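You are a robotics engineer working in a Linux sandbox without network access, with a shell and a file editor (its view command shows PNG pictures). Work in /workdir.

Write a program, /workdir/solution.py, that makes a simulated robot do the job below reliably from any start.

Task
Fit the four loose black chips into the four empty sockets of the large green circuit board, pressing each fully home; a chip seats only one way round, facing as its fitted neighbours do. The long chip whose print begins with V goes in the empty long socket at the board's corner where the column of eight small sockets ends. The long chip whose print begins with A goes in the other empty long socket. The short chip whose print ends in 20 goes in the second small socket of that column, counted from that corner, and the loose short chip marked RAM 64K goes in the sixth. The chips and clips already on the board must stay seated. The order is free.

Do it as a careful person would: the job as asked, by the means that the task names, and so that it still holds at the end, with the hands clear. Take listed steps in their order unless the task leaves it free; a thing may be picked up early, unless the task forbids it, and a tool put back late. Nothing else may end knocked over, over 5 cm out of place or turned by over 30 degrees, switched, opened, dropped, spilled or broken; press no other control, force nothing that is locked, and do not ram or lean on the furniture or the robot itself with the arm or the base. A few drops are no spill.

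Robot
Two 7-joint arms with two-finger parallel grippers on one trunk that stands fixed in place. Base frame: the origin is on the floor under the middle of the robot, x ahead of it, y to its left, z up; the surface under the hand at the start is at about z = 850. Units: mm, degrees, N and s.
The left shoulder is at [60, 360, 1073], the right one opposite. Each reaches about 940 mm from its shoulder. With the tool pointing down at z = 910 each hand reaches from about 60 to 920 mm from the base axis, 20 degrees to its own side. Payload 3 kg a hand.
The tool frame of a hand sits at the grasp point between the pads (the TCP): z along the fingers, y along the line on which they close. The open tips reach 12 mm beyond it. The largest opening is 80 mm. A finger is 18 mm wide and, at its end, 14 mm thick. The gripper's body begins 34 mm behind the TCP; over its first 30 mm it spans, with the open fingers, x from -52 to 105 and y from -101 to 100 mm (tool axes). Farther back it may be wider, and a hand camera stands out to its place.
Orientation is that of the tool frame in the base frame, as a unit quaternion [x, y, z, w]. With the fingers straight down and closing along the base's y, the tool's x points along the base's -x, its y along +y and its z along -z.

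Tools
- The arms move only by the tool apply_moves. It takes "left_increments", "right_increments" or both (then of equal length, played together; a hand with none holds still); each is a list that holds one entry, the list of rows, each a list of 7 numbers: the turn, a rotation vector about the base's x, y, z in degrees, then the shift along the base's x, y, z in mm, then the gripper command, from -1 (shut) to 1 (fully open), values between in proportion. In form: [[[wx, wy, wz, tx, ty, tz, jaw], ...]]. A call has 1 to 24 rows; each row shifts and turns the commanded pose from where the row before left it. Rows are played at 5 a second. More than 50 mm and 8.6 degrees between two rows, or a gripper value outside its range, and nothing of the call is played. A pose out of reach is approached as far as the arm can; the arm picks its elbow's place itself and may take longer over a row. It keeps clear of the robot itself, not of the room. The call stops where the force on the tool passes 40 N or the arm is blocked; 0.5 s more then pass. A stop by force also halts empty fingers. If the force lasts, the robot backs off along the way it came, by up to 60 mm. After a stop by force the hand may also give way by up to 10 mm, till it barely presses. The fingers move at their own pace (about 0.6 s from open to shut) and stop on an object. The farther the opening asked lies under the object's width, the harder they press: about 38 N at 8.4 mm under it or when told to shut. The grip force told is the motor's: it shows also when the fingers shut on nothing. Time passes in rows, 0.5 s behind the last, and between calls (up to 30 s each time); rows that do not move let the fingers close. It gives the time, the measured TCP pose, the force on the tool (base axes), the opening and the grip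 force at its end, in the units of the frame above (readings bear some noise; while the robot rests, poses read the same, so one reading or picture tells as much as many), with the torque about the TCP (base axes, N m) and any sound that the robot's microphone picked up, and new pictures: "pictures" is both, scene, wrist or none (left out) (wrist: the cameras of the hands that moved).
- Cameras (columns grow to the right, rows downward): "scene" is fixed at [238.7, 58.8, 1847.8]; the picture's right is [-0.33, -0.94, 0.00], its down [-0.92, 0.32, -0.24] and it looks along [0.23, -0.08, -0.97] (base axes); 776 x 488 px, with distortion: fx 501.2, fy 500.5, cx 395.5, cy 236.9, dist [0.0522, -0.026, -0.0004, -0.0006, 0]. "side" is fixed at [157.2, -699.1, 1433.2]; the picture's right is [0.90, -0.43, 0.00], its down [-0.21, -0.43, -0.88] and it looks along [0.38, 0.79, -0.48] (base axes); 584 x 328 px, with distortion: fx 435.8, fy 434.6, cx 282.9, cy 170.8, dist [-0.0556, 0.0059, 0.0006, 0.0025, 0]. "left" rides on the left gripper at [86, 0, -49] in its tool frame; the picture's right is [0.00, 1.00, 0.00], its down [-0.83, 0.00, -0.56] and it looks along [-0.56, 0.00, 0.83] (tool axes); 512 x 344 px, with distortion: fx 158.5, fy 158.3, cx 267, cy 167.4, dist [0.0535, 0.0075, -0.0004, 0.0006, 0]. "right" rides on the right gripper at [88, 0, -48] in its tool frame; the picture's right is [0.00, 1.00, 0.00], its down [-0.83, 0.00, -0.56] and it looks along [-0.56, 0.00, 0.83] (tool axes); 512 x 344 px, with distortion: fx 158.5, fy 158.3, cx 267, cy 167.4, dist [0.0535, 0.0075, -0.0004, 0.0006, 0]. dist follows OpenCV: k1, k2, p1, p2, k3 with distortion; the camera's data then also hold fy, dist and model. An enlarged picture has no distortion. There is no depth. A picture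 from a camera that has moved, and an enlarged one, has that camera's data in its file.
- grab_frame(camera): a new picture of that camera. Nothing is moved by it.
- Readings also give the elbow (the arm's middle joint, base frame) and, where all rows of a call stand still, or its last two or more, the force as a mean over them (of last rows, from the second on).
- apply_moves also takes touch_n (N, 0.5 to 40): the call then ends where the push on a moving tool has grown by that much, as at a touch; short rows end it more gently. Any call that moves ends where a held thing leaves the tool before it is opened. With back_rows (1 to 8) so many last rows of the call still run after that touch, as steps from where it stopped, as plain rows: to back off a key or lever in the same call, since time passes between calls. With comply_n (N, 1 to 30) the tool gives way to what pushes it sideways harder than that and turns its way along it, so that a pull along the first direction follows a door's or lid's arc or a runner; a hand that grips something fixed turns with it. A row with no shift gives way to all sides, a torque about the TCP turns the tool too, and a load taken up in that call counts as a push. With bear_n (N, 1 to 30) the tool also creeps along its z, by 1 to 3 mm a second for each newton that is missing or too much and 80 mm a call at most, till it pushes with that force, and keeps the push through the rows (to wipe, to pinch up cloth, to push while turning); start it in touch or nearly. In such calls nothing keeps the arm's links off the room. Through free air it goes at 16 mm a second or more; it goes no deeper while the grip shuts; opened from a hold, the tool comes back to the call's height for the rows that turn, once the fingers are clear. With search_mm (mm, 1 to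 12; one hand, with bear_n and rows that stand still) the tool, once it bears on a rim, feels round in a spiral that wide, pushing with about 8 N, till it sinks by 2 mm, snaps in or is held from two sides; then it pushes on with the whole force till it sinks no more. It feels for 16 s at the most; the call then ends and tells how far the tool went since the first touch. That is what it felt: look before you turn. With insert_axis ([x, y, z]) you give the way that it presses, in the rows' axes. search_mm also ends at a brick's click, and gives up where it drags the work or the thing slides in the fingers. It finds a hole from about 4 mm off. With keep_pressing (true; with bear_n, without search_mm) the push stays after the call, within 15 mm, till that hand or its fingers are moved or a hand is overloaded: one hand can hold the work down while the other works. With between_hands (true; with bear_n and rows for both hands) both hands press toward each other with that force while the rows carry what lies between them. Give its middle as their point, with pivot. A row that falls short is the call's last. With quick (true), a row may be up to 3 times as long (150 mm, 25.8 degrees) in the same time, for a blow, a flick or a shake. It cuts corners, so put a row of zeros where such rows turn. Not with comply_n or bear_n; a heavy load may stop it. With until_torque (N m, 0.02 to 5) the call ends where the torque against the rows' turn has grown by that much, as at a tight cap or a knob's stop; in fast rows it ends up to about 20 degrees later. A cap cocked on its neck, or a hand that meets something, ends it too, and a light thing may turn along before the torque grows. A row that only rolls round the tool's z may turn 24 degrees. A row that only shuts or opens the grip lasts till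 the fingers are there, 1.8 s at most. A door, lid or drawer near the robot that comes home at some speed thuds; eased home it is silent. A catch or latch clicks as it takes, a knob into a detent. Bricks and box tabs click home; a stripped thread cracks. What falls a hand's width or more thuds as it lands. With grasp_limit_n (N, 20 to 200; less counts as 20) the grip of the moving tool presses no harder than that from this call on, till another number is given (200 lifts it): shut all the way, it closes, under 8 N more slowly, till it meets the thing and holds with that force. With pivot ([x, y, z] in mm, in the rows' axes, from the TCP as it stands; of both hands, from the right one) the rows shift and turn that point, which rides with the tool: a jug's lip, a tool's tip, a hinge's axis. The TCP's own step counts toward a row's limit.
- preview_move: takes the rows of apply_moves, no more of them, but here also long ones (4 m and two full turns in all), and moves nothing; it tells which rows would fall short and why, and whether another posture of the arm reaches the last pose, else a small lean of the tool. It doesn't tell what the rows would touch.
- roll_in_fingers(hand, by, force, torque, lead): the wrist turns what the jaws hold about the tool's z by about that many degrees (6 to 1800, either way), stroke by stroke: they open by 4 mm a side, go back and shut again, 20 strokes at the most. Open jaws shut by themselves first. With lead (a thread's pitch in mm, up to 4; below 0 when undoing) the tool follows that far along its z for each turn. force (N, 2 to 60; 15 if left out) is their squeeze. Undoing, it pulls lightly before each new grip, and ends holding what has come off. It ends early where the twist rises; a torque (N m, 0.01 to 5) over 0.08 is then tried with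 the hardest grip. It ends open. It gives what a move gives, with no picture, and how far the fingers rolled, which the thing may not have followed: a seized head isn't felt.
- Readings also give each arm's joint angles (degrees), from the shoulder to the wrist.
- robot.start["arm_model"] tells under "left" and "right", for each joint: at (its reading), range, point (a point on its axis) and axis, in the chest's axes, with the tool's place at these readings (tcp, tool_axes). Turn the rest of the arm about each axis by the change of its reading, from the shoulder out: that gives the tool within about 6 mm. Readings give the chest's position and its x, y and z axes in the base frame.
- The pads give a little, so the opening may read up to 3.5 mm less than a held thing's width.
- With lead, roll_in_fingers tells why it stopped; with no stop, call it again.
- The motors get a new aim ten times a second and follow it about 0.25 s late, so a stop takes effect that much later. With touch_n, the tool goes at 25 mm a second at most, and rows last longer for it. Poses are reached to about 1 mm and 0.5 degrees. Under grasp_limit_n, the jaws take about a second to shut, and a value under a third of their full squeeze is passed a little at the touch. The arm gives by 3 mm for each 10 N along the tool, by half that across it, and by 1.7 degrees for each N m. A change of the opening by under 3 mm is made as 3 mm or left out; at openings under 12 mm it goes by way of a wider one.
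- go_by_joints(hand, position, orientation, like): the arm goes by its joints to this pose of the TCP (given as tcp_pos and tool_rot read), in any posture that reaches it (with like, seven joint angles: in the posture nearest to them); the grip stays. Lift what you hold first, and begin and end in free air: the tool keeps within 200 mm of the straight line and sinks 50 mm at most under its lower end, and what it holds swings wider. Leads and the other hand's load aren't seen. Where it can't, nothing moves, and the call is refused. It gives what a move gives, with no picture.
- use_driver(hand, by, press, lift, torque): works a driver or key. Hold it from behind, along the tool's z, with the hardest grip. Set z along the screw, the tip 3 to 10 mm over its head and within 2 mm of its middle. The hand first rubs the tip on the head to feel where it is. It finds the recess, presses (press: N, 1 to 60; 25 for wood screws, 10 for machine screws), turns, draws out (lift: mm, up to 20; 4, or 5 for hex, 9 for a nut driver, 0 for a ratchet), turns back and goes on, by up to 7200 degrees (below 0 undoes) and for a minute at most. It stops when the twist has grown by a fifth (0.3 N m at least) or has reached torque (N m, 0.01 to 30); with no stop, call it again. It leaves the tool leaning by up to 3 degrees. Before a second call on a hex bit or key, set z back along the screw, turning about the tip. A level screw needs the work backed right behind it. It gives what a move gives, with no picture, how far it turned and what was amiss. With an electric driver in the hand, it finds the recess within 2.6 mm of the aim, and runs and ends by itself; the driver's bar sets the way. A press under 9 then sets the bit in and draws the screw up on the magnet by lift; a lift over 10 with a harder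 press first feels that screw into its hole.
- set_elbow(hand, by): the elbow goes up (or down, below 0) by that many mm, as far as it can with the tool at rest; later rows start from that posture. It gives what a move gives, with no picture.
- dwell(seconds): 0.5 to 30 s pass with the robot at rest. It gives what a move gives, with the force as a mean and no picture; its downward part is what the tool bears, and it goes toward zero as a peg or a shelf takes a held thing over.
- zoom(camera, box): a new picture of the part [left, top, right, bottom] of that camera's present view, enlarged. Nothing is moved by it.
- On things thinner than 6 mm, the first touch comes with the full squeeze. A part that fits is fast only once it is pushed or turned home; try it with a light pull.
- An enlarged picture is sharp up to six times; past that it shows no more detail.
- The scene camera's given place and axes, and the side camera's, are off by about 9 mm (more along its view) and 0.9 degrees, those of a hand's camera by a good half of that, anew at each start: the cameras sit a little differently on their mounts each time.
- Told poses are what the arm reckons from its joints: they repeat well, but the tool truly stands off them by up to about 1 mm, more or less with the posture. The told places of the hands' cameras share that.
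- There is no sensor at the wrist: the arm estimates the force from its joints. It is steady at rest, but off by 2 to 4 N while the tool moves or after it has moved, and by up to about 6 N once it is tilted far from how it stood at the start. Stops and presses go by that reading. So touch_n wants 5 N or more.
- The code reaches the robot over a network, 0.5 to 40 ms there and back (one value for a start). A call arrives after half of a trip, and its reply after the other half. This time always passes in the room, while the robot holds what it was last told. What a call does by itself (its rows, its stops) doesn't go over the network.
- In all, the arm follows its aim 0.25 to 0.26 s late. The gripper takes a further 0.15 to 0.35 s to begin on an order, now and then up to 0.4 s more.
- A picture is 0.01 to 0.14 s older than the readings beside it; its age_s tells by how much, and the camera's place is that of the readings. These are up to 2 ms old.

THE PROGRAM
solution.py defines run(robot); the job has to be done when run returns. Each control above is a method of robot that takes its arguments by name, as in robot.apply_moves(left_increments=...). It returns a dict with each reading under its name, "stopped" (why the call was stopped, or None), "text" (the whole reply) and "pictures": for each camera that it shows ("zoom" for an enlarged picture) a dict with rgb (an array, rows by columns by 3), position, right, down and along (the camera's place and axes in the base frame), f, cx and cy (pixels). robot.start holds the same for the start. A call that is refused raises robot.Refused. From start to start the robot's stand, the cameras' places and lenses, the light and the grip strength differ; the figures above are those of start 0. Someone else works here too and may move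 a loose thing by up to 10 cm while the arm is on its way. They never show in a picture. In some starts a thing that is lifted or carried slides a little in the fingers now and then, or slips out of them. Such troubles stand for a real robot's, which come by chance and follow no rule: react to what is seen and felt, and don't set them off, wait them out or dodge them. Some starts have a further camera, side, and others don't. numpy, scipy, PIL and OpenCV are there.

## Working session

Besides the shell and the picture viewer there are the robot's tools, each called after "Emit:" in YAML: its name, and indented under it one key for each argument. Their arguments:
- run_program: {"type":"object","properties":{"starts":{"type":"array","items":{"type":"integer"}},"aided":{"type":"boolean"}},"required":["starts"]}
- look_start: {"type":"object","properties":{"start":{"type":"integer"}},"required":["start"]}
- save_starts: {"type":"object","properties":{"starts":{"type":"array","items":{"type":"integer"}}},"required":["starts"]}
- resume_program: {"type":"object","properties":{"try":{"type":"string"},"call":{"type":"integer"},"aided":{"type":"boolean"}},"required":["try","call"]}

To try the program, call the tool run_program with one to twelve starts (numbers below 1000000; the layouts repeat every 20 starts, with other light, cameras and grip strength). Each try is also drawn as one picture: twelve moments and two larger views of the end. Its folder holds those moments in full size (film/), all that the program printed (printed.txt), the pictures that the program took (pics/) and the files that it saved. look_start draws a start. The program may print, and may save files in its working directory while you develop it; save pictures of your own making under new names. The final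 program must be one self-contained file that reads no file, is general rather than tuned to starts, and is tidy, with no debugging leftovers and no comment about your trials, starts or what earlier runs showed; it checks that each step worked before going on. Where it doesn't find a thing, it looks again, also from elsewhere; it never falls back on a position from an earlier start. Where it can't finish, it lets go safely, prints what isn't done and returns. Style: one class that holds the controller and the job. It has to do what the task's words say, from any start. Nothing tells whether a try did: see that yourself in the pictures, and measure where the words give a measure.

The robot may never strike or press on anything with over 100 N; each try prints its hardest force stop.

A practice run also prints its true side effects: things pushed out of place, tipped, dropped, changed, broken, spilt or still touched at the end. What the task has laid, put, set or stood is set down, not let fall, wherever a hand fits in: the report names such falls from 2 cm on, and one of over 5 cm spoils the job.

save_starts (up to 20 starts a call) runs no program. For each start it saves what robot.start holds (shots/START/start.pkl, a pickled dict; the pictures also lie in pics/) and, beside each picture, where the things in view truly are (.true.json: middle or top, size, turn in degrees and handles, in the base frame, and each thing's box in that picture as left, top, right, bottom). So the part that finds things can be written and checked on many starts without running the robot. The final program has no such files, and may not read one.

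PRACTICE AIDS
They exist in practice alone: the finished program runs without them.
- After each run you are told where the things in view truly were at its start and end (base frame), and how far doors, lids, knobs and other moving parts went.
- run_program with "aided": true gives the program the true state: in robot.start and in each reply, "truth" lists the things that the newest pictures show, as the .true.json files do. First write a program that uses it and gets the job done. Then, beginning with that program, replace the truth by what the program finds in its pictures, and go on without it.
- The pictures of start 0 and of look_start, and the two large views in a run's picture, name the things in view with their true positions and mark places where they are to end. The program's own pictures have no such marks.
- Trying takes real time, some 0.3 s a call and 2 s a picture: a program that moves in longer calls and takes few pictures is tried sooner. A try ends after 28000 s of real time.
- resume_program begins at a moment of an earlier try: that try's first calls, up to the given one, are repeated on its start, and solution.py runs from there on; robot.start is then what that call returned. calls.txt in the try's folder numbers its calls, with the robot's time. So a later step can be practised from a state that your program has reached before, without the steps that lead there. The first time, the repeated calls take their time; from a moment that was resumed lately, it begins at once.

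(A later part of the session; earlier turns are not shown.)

```bash
cd /workdir; ls; cat dev/build.sh; wc -l dev/core.py dev/job.py; cat dev/core.py
```

```text
dev
pics
runs
shots
solution.py
start0
view
#!/bin/sh
# build.sh [extra dev files]: logged solution
cd /workdir && cat dev/core.py dev/job.py dev/log.py "$@" > solution.py && python -c "import solution"
  516 dev/core.py
  561 dev/job.py
 1077 total
"""Fit four loose DIP chips into the four empty sockets of a circuit board.

Each hand camera is calibrated on its own finger pads. Chips and sockets are found by their rows of pins and then
measured by fitting an edge model to enlarged pictures. A chip is set on its socket and pressed home with the shut
fingers till it snaps in. Poses are 4 x 4 matrices in the base frame (mm, degrees). The frame of a chip or socket sits
in the middle of its top, with x along its length toward the notch and z up.
"""
import re
from itertools import combinations, product
from types import SimpleNamespace

import cv2
import numpy as np
from numpy.linalg import inv, norm
from scipy.ndimage import map_coordinates
from scipy.optimize import least_squares
from scipy.spatial.transform import Rotation

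# Packages: pins a side; half sizes of the top; half spans of the pins and of the socket's contacts; depths under the
# top of the pins' shoulders, of the body's underside and of the pins' tips; the place of the pin-1 dot; whether it is
# gripped across or by its ends, and how deep; how far over the socket the fingertips clear the parts around it.
LONG = SimpleNamespace(pins=20, length=25.62, width=6.72, span=7.73, contacts=7.49,
                       shoulder=1.62, body=3.74, height=7.2, dot=(22.4, 4.4), across=True, grip=4.6, room=1.5)
SHORT = SimpleNamespace(pins=8, length=9.6, width=3.0, span=4.06, contacts=3.85,
                        shoulder=1.37, body=3.3, height=6.8, dot=(7.2, 1.8), across=False, grip=3.6, room=5.2)
PITCH, SEATED = 2.54, 4.0

# The chips of the job: what the print says, the package, and whether a line ends with that text or begins with it.
MARKS = {"V": (LONG, False), "20": (SHORT, True), "64K": (SHORT, True), "A": (LONG, False)}

# Gripper, in the tool frame: the fingertips; the black pad's face toward the camera, its upper edge and its thickness;
# the corners of fingers and body that come lowest when the hand leans.
TIP, PAD_FACE, PAD_EDGE, PAD_THICKNESS = 12.2, 8.75, -5.6, 9.45
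PROFILE = [(-52, 0, -29), (-PAD_FACE, 0, TIP), (PAD_FACE, 0, TIP), (105, 0, -29)]
TOUCH_FORCE, PRESS_FORCE = 6, 28
SIDE = {"left": 1, "right": -1}
DOWN = np.diag([-1.0, 1.0, -1.0, 1.0])

# Rough heights of the bench and of the parts on the board, and a height at which a hand passes over everything.
BENCH, BOARD, CLEAR = 850.0, 862.0, 960.0


def pose(position=(0, 0, 0), yaw=0.0):
    """A level pose."""
    return offset([*position, 0, 0, yaw])


def offset(vector):
    """The transform for a shift and a rotation vector."""
    matrix = np.eye(4)
    matrix[:3, 3] = vector[:3]
    matrix[:3, :3] = Rotation.from_rotvec(vector[3:], degrees=True).as_matrix()
    return matrix


def raised(matrix, by):
    return pose((0, 0, by)) @ matrix


def leaned(angle):
    """A turn about the y axis."""
    return offset([0, 0, 0, 0, angle, 0])


def rolled(angle):
    """A turn about the x axis."""
    return offset([0, 0, 0, angle, 0, 0])


def turn_of(matrix):
    return Rotation.from_matrix(matrix[:3, :3]).as_rotvec(degrees=True)


def yaw_of(matrix):
    return np.degrees(np.arctan2(matrix[1, 0], matrix[0, 0]))


def tilt_of(matrix):
    return np.degrees(np.arctan2(norm(matrix[:2, 2]), matrix[2, 2]))


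def righting(matrix):
    """The lean that sets a pose upright; from its back, by the way round in which the hand can lean farther."""
    return wrap(-np.degrees(np.arctan2(matrix[0, 2], matrix[2, 2])) - 60) + 60


def level(matrix):
    return pose(matrix[:3, 3], yaw_of(matrix))


def apart(first, second):
    """The distance between two poses as seen from above."""
    return norm(first[:2, 3] - second[:2, 3])


def wrap(angle, period=360.0):
    return (angle + period / 2) % period - period / 2


def transform(matrix, points):
    return np.asarray(points, float) @ matrix[:3, :3].T + matrix[:3, 3]


def grid(*axes):
    """All combinations of the given values, one a row."""
    return np.stack(np.meshgrid(*axes, indexing="ij"), -1).reshape(-1, len(axes))


def spread(reach, step):
    count = int(round(reach / step))
    return np.arange(-count, count + 1) * step


def solid(kind):
    """Points that fill the box around a chip and its pins, about two to a square mm of each face."""
    halves = (kind.length, kind.contacts, kind.height / 2)
    return grid(*[np.linspace(-half, half, int(3 * half)) for half in halves]) - (0, 0, kind.height / 2)


class ChipFitter:
    """The controller of both arms and the job that it does. One hand works while the other is parked."""

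    def __init__(self, robot):
        self.robot = robot
        self.state = robot.start
        self.hand = "left"
        self.opening = 80.0
        self.sound = None
        self.lens = robot.start["pictures"]
        self.mount = {hand: inv(self.tool(hand)) @ self.camera_pose(self.lens[hand]) for hand in SIDE}
        self.board = None
        self.areas = []
        self.free_place = None
        self.tasks = {mark: SimpleNamespace(mark=mark, kind=kind, chip=None, socket=None, last_place=None,
                                            failed_grips=[], failed_presses=0, done=False)
                      for mark, (kind, _) in MARKS.items()}

    # ---------------------------------------------------------------- motion

    def tool(self, hand=None):
        hand = hand or self.hand
        matrix = pose(self.state[hand + "_tcp_pos"])
        matrix[:3, :3] = Rotation.from_quat(self.state[hand + "_tool_rot"]).as_matrix()
        return matrix

    def width(self):
        return self.state[self.hand + "_grip_width"]

    def holding(self):
        return self.opening == 0 and self.width() > 3

    def wrist_yaw(self, yaw, period=360.0):
        """Of the headings that differ from yaw by whole periods, the easiest one, kept within the wrist's range."""
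        easy = -45 * SIDE[self.hand]
        return easy + np.clip(wrap(yaw - easy, period), -110, 110)

    def play(self, steps, **options):
        """Play steps of turn and shift, and listen for a chip going in or out; tell whether all steps ran."""
        rows = [[*map(float, step), float(self.opening / 40 - 1)] for step in steps]
        for first in range(0, len(rows), 24):
            self.state = self.robot.apply_moves(**{self.hand + "_increments": [rows[first:first + 24]]}, **options)
            for sound in re.findall("snap|pop", self.state.get("heard") or ""):
                self.sound = sound
            if self.state["stopped"]:
                return False
        return True

    def move(self, *goals, step=40.0, rest=1, **options):
        """Go straight through tool poses, by at most step mm a row; tell whether the hand reached the last one."""
        steps = []
        for start, goal in zip((self.tool(), *goals), goals):
            turn = self.wrist_yaw(yaw_of(goal @ DOWN)) - self.wrist_yaw(yaw_of(start @ DOWN))
            lean = turn_of(inv(pose(yaw=turn) @ start) @ goal)
            shift = goal[:3, 3] - start[:3, 3]
            count = int(max(norm(shift) / step, (abs(turn) + norm(lean)) / 8)) + 1
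            way = [pose(yaw=turn * part) @ start @ offset([0, 0, 0, *lean * part])
                   for part in np.linspace(0, 1, count + 1)]
            steps += [[*turn_of(after @ inv(before)), *shift / count] for before, after in zip(way, way[1:])]
        return self.play(steps + [[0] * 6] * rest, **options) and norm((self.tool() - goals[-1])[:3, 3]) < 12

    def lower(self, goal, step=1.0, force=TOUCH_FORCE):
        """Go slowly toward a tool pose till the hand is there or meets the force."""
        return self.move(goal, step=step, rest=0, touch_n=force)

    def travel(self, goal):
        """Go to a tool pose by a way that passes over everything on the bench."""
        over = [raised(end, max(CLEAR - end[2, 3], 0)) for end in (self.tool(), goal)]
        return self.move(*over, goal, rest=2)

    def set_jaws(self, opening):
        self.opening = opening
        self.play([[0] * 6] * 2)

    def park(self, yaw=0):
        self.travel(pose((450, SIDE[self.hand] * 420, 1100), yaw) @ DOWN)

    def choose_hand(self, frame):
        """Work with the left hand unless the place lies clearly to the right."""
        hand = "left" if frame[1, 3] > -50 else "right"
        if hand != self.hand:
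            self.park()
            self.hand = hand

    # ---------------------------------------------------------------- pictures

    @staticmethod
    def camera_pose(picture):
        matrix = pose(picture["position"])
        axes = np.stack([picture["right"], picture["down"], picture["along"]], 1)
        matrix[:3, :3] = Rotation.from_matrix(axes).as_matrix()
        return matrix

    def make_view(self, picture, camera):
        gray = picture["rgb"].astype(np.float32).mean(2)
        return SimpleNamespace(rgb=picture["rgb"], gray=gray, smooth=cv2.GaussianBlur(gray, (0, 0), 1.0),
                               f=picture["f"], centre=np.array([picture["cx"], picture["cy"]]),
                               camera=camera, tool=self.tool(), width=self.width())

    def look(self, frame, reach):
        """An enlarged picture, by the hand's camera, of a box with the given half sizes around a frame."""
        lens, camera = self.lens[self.hand], self.tool() @ self.mount[self.hand]
        corners = transform(inv(camera) @ frame, grid(*[(-half, half) for half in reach]))
        flat = corners[:, :2] / np.maximum(corners[:, 2:], 1)
        square = (flat ** 2).sum(1, keepdims=True)
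        pixels = flat * (1 + lens["dist"][0] * square + lens["dist"][1] * square ** 2) * lens["f"]
        full = np.array(lens["rgb"].shape[1::-1])
        size = full * np.clip((np.ptp(pixels, axis=0) / full).max(), 1 / 6, 1)
        corner = np.clip((pixels.min(0) + pixels.max(0) - size) / 2 + (lens["cx"], lens["cy"]), 0, full - size)
        box = [int(round(value)) for value in (*corner, *corner + size)]
        return self.make_view(self.robot.zoom(camera=self.hand, box=box)["pictures"]["zoom"], camera)

    def scan(self, middle, reach):
        """A sharp picture of a wide level area, joined from enlarged ones, as if the camera looked straight down."""
        half, scale = np.array([45, 66]), 0.3
        counts = np.ceil(np.array(reach) / half).astype(int)
        xs, ys = ((2 * np.arange(count) + 1 - count) * size for count, size in zip(counts, half))

        def tile(x, y):
            frame = pose(middle + (x, y, 0))
            view = self.look(frame, (*half + 1, 0))
            return self.plan_view(view, view.rgb, frame, half, scale)[:-1, :-1]

        rgb = np.vstack([np.hstack([tile(x, y) for x in xs]) for y in ys])[::-1].copy()
        eye = (self.tool() @ self.mount[self.hand])[:3, 3]
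        column, row = ((eye - middle)[:2] + counts * half) / scale
        picture = {"rgb": rgb, "f": (eye - middle)[2] / scale, "cx": column, "cy": len(rgb) - 1 - row}
< truncated lines 290-309 >
...,
                               sign=np.array([group[0] for group in groups]),
                               normal=np.array([group[1] for group in groups], float), body=body)

    @staticmethod
    def pieces(start, end, count):
        points = np.linspace(start, end, count + 1)
        return list(zip(points, points[1:]))

    def pad_model(self, width):
        x, inner, outer, top = PAD_FACE, width / 2 + 1.5, width / 2 + PAD_THICKNESS, PAD_EDGE
        edges = (self.pieces((x, -outer, top + 0.5), (x, -outer, 8.5), 7)
                 + self.pieces((x, outer, 8.5), (x, outer, top + 0.5), 7)
                 + self.pieces((x, outer - 2.2, top), (x, inner, top), 4)
                 + self.pieces((x, -inner, top), (x, 2.2 - outer, top), 4))
        return self.make_model([(-1, (1, 0, 0), edges)])

    def socket_model(self, kind):
        square = np.array([(-1, -1, 0), (-1, 1, 0), (1, 1, 0), (1, -1, 0), (-1, -1, 0)]) * (0.7, 0.61, 0)
        contacts = grid((np.arange(kind.pins) - (kind.pins - 1) / 2) * PITCH, (-kind.contacts, kind.contacts), [0])
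        edges = [contact + square[side:side + 2] for contact in contacts for side in range(4)]
        return self.make_model([(1, (0, 0, 1), edges)])

    def chip_model(self, kind):
        pins = (np.arange(kind.pins) - (kind.pins - 1) / 2) * PITCH
        y, end, half = kind.span, kind.length, kind.width - 0.2
        top, under, tip = -kind.shoulder, -kind.body, -kind.height

        def flanks(size, start, stop):
            return [edge for x in pins for edge in (((x - size, *start), (x - size, *stop)),
                                                    ((x + size, *stop), (x + size, *start)))]

        def rims(size, z):
            return [((x - size, y, z), (x + size, y, z)) for x in pins]

        def side_edge(z):
            return self.pieces((1 - end, kind.width, z), (end - 1, kind.width, z), kind.pins)

        def end_edge(z):
            return self.pieces((end, half, z), (end, -half, z), kind.pins // 2)

        shoulders = flanks(0.78, (y - 0.7, top), (y, top))
        legs = flanks(0.3, (y, tip + 2.7), (y, tip)) + rims(0.3, tip)
        steps = flanks(0.35, (y - 0.3, tip), (y, tip)) + flanks(0.82, (y - 0.3, tip + 3), (y, tip + 3))
        ahead, out, up = np.eye(3)
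        one_side = [(1, up, shoulders), (0, up, rims(0.78, top)), (0, up, side_edge(0)), (0, up, end_edge(0)),
                    (1, out, flanks(0.78, (y, top), (y, top - 1))), (0, out, legs), (0, ahead, end_edge(under)),
                    (0, -out, legs), (-1, -up, steps), (0, -up, side_edge(under)), (0, -up, end_edge(under))]
        flip = np.array([-1, -1, 1])
        other_side = [(sign, flip * normal, flip * np.array(edges)) for sign, normal, edges in one_side]
        body = ((0.05 - end, 0.05 - kind.width, under + 0.02), (end - 0.05, kind.width - 0.05, -0.02))
        return self.make_model(one_side + other_side, body)

    @staticmethod
    def hidden(points, eye, box):
        """Which of the points a box hides from the eye."""
        low, high = ((np.array(corner) - points) / (eye - points + 1e-9) for corner in box)
        return np.maximum(np.minimum(low, high).max(1), 0) < np.maximum(low, high).min(1)

    def visible(self, view, model, frame):
        """The part of a chip's model that neither its body nor the fingers hide."""
        if model.body is None:
            return model
        middles, eye = model.edges.mean(1), (inv(frame) @ view.camera)[:3, 3]
        keep = ((eye - middles) * model.normal[model.group]).sum(1) > 0.35 * norm(eye - middles, axis=1)
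        keep &= ~self.hidden(middles, eye, model.body)
        middles, eye = transform(inv(view.tool) @ frame, middles), (inv(view.tool) @ view.camera)[:3, 3]
        for side in (1, -1):
            finger = ((-PAD_FACE, side * view.width / 2, -30), (PAD_FACE, side * (view.width / 2 + 15), TIP))
            keep &= ~self.hidden(middles, eye, finger)
        return SimpleNamespace(**{**vars(model), "edges": model.edges[keep], "group": model.group[keep]})

    def outline(self, view, model, frame):
        """The ends of the model's edges in the picture, and their normals."""
        ends = self.project(view, frame, model.edges)
        along = ends[:, 1] - ends[:, 0]
        return ends, along[:, ::-1] * (-1, 1) / norm(along, axis=1, keepdims=True)

    def align(self, view, model, frames, shifts):
        """Of all the frames, each moved by all the shifts, the pose whose edges agree best with the picture."""
        to_camera = inv(view.camera)
        blur = max(1.0, 0.15 * view.f / (to_camera @ frames[0])[2, 3])
        image = np.log(cv2.GaussianBlur(view.gray, (0, 0), blur) + 8)
        slopes = [np.pad(slope[1:-1, 1:-1] * 20 * blur, 1) for slope in np.gradient(image)]
        moved = (shifts @ to_camera[:3, :3].T).astype(np.float32)
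        best = []
        for frame in frames:
            shown = self.visible(view, model, frame)
            members = np.eye(len(model.sign), dtype=np.float32)[shown.group]
            normals = self.outline(view, shown, frame)[1].astype(np.float32)
            middles = transform(to_camera @ frame, shown.edges.mean(1)).astype(np.float32)
            x, y, z = (moved[:, None, axis] + middles[:, axis] for axis in range(3))
            column = np.clip(x / z * view.f + float(view.centre[0] + 0.5), 0, image.shape[1] - 1).astype(np.int32)
            row = np.clip(y / z * view.f + float(view.centre[1] + 0.5), 0, image.shape[0] - 1).astype(np.int32)
            sums = np.tanh(slopes[1][row, column] * normals[:, 0] + slopes[0][row, column] * normals[:, 1]) @ members
            scores = np.where(model.sign == 0, abs(sums), sums * model.sign).sum(1)
            best.append((scores.max(), pose(shifts[scores.argmax()]) @ frame))
        return max(best, key=lambda entry: entry[0])[1]

    def find_edges(self, view, model, frame, reach):
        """For each edge of the model: where it is in the picture, its normal, and how clearly it shows."""
        ends, normals = self.outline(view, model, frame)
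        across = spread(reach + 0.75, 0.25)
        points = np.linspace(ends[:, 0], ends[:, 1], 9)[1:-1, :, None] + normals[:, None] * across[:, None]
        values = map_coordinates(view.smooth, [points[..., 1], points[..., 0]], order=1, mode="nearest").mean(0)
        across, rise = across[3:-3], values[:, 6:] - values[:, :-6]
        contrast = np.tanh(8 * rise / (values[:, 6:] + values[:, :-6] + 10)) @ np.exp(-(across / 2) ** 2)
        seen = np.sign(np.bincount(model.group, contrast, len(model.sign)))
        rise = rise * np.where(model.sign == 0, seen, model.sign)[model.group, None]
        peak, at = rise.max(1), across[rise.argmax(1)]
        mass = np.maximum(rise - 0.7 * peak[:, None], 0) * (abs(across - at[:, None]) < 2)
        places = ends.mean(1) + normals * (mass @ across / (mass.sum(1) + 1e-9))[:, None]
        inside = ((places > 3) & (places < np.array(view.gray.shape[::-1]) - 4)).all(1) & (abs(at) < reach)
        length = np.minimum(norm(ends[:, 1] - ends[:, 0], axis=1), 20)
        return places, normals, inside * np.clip(peak / 3, 0, 1) * np.sqrt(length / 10)

    def edge_errors(self, view, model, frame, found):
        places, normals, _ = found
        return ((self.project(view, frame, model.edges).mean(1) - places) * normals).sum(1)

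    def refine(self, view, model, frame, play):
        """Fit the pose, whose six parts may vary by about play; also give the share of edges that then agree."""
        model, change, play = self.visible(view, model, frame), np.zeros(6), np.array(play, float)
        if len(model.edges) < 12:
            return frame, 0.0
        for reach in (4.0, 3.0, 2.5):
            found = self.find_edges(view, model, frame @ offset(change), reach)
            change = least_squares(
                lambda v: np.r_[self.edge_errors(view, model, frame @ offset(v), found) * found[2] / 0.4, v / play],
                change, loss="soft_l1", x_scale=play).x
        frame = frame @ offset(change)
        return frame, np.mean((found[2] > 0.2) & (abs(self.edge_errors(view, model, frame, found)) < 0.9))

    # ---------------------------------------------------------------- finding and reading

    def pin_rows(self, view, planes, reach, kinds=(LONG, SHORT), paired=True):
        """Chips and sockets, or else single rows of pins, as rows of bright spots along the x axis of some plane."""
        scale, found = PITCH / 4, []
        blur = max(0.4, 0.25 * view.f / norm(planes[0][:3, 3] - view.camera[:3, 3]))
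        image = np.log(cv2.GaussianBlur(view.gray, (0, 0), blur) + 8)
        for plane in planes:
            plan = self.plan_view(view, image, plane, (reach, reach), scale)
            spots = np.clip((plan - np.maximum(np.roll(plan, 2, 1), np.roll(plan, -2, 1))) / 0.15, -0.5, None)
            spots = np.tanh(np.maximum(spots, np.roll(spots, -1, 0)))
            for kind in kinds:
                last, half = 2 * (kind.pins - 1), round(kind.contacts / scale) if paired else 0
                row = sum(np.roll(spots, step, 1) for step in range(-last, last + 1, 4))
                row -= sum(np.maximum(np.roll(spots, step, 1), 0) for step in (-last - 4, last + 4))
                score = np.minimum(np.roll(row, half, 0), np.roll(row, -half, 0)) / kind.pins
                for i, j in np.argwhere((score > 0.45) & (score == cv2.dilate(score, np.ones((7, 21))))):
                    place = plane @ pose([(j - len(plan) // 2) * scale, (i + 0.5 - len(plan) // 2) * scale, 0])
                    found.append(SimpleNamespace(kind=kind, pose=place, score=score[i, j]))
        found = self.distinct(found)
        for item in found:
            floor = self.plan_view(view, view.rgb, item.pose, (item.kind.length - 4, item.kind.width - 2), 0.5)
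            item.empty = paired and self.greenness(floor).mean() > 0.12
        return found

    @staticmethod
    def distinct(found):
        """The finds, best first, without those that lie on a better one."""
        kept, places = [], np.array([item.pose[:3, 3] for item in found])
        scores = np.array([item.score for item in found])
        while scores.any():
            kept.append(found[scores.argmax()])
            near = abs(transform(inv(kept[-1].pose), places)[:, :2]) < (kept[-1].kind.length, kept[-1].kind.width)
            scores[near.all(1)] = 0
        return kept

    @staticmethod
    def greenness(rgb):
        red, green, blue = np.moveaxis(rgb.astype(np.float32), -1, 0)
        return (green - np.maximum(red, 0.8 * blue)) / (green + 8)

    @staticmethod
    def detail(gray):
        """The fine pattern of a picture, whatever its brightness."""
        image = np.log(gray + 8)
        return cv2.GaussianBlur(image, (0, 0), 0.8) - cv2.GaussianBlur(image, (0, 0), 4)

    def new_patches(self, area, view, kind):
        """The frames of the patches, about as long as a chip, that were not there in the area's first scan."""
        def energy(image):
            return cv2.GaussianBlur(image ** 2, (0, 0), 4)

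        scale, patches = 0.6, []
        old, new = (self.detail(self.plan_view(scan, scan.smooth, area.pose, area.reach, scale))
                    for scan in (area.first, view))
        unlike = energy(new - old)
        for shift in grid(spread(7, 1), spread(7, 1)):
            unlike = np.minimum(unlike, energy(new - np.roll(old, shift, (0, 1))))
        old, new = energy(old), energy(new)
        fresh = (unlike - np.maximum(old - new, 0) / 2 > 0.25 * (old + new + 0.005)).astype(np.uint8)
        fresh = cv2.morphologyEx(fresh, cv2.MORPH_CLOSE, cv2.getStructuringElement(cv2.MORPH_ELLIPSE, (19, 19)))
        for contour in cv2.findContours(fresh, cv2.RETR_EXTERNAL, cv2.CHAIN_APPROX_SIMPLE)[0]:
            middle, size, _ = cv2.minAreaRect(contour)
            if -5 < max(size) * scale / 2 - kind.length < 12 and min(size) * scale > kind.width:
                moments = cv2.moments(contour)
                yaw = np.degrees(np.arctan2(2 * moments["mu11"], moments["mu20"] - moments["mu02"])) / 2
                patches.append(area.pose @ pose((*np.array(middle) * scale - area.reach, 0), yaw))
        return patches

    @staticmethod
    def ray_shifts(view, frame, sideways, depth, step):
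        """Shifts of a frame across and along the camera's line of sight to it."""
        ray = frame[:3, 3] - view.camera[:3, 3]
        axes = np.linalg.svd(ray[None])[2]
        return grid(spread(depth, 3 * step), spread(sideways, step), spread(sideways, step)) @ axes

    def notch_sign(self, view, kind, frame):
        """Above 0 where the pin-1 dot and the notch lie toward the frame's +x, below 0 for the other end."""
        image, marks = np.log(view.smooth + 8), []
        for end in (frame, frame @ pose(yaw=180)):
            dot = self.plan_view(view, image, end @ pose([*kind.dot, 0]), (0.8, 0.8), 0.1)
            notch = self.plan_view(view, image, end @ pose([kind.length - 0.9, 0, 0]), (0.4, 0.5), 0.1)
            marks.append(2 * dot.std() + np.median(dot) - notch.mean())
        return marks[0] - marks[1]

    def print_lines(self, view, kind, frame):
        """The lines of print on a chip's top, each cut to its ink, in both ways of reading."""
        top = self.plan_view(view, view.gray, frame, (min(kind.length - 3.2, 9), kind.width - 0.4), 0.05)[::-1]
        top = cv2.GaussianBlur(top, (0, 0), 1.0)
        top = cv2.morphologyEx(top, cv2.MORPH_TOPHAT, np.ones((25, 25)))
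        ink = (top > (np.median(top) + np.percentile(top, 99)) / 2).astype(np.uint8)
        inked = np.diff(np.r_[0, ink.sum(1) > 0.15 * ink.sum(1).max(), 0])
        lines = []
        for first, last in zip(np.flatnonzero(inked > 0), np.flatnonzero(inked < 0)):
            columns = np.flatnonzero(ink[first:last].sum(0) > 2)
            if last - first >= 15 and len(columns) > 30:
                line = top[first:last, columns[0]:columns[-1] + 1]
                lines += [line, line[::-1, ::-1]]
        return lines

    @staticmethod
    def likeness(lines, text, at_end):
        """How well some line begins, or ends, with the text."""
        glyphs = np.zeros((120, 80 * len(text) + 40), np.uint8)
        cv2.putText(glyphs, text, (20, 90), cv2.FONT_HERSHEY_SIMPLEX, 3, 255, 12)
        left, top, width, height = cv2.boundingRect(glyphs)
        glyphs = glyphs[top:top + height, left:left + width].astype(np.float32)
        best = 0.0
        for line in lines:
            for squeeze in np.arange(0.6, 1.15, 0.02):
                size = int(squeeze * len(line) * width / height)
                if size <= line.shape[1]:
                    pair = (line[:, -size:] if at_end else line[:, :size],
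                            cv2.resize(glyphs, (size, len(line)), interpolation=cv2.INTER_AREA))
                    seen, drawn = (cv2.GaussianBlur(part, (0, 0), len(line) / 16).ravel() for part in pair)
                    best = max(best, np.corrcoef(seen, drawn)[0, 1])
        return best
```

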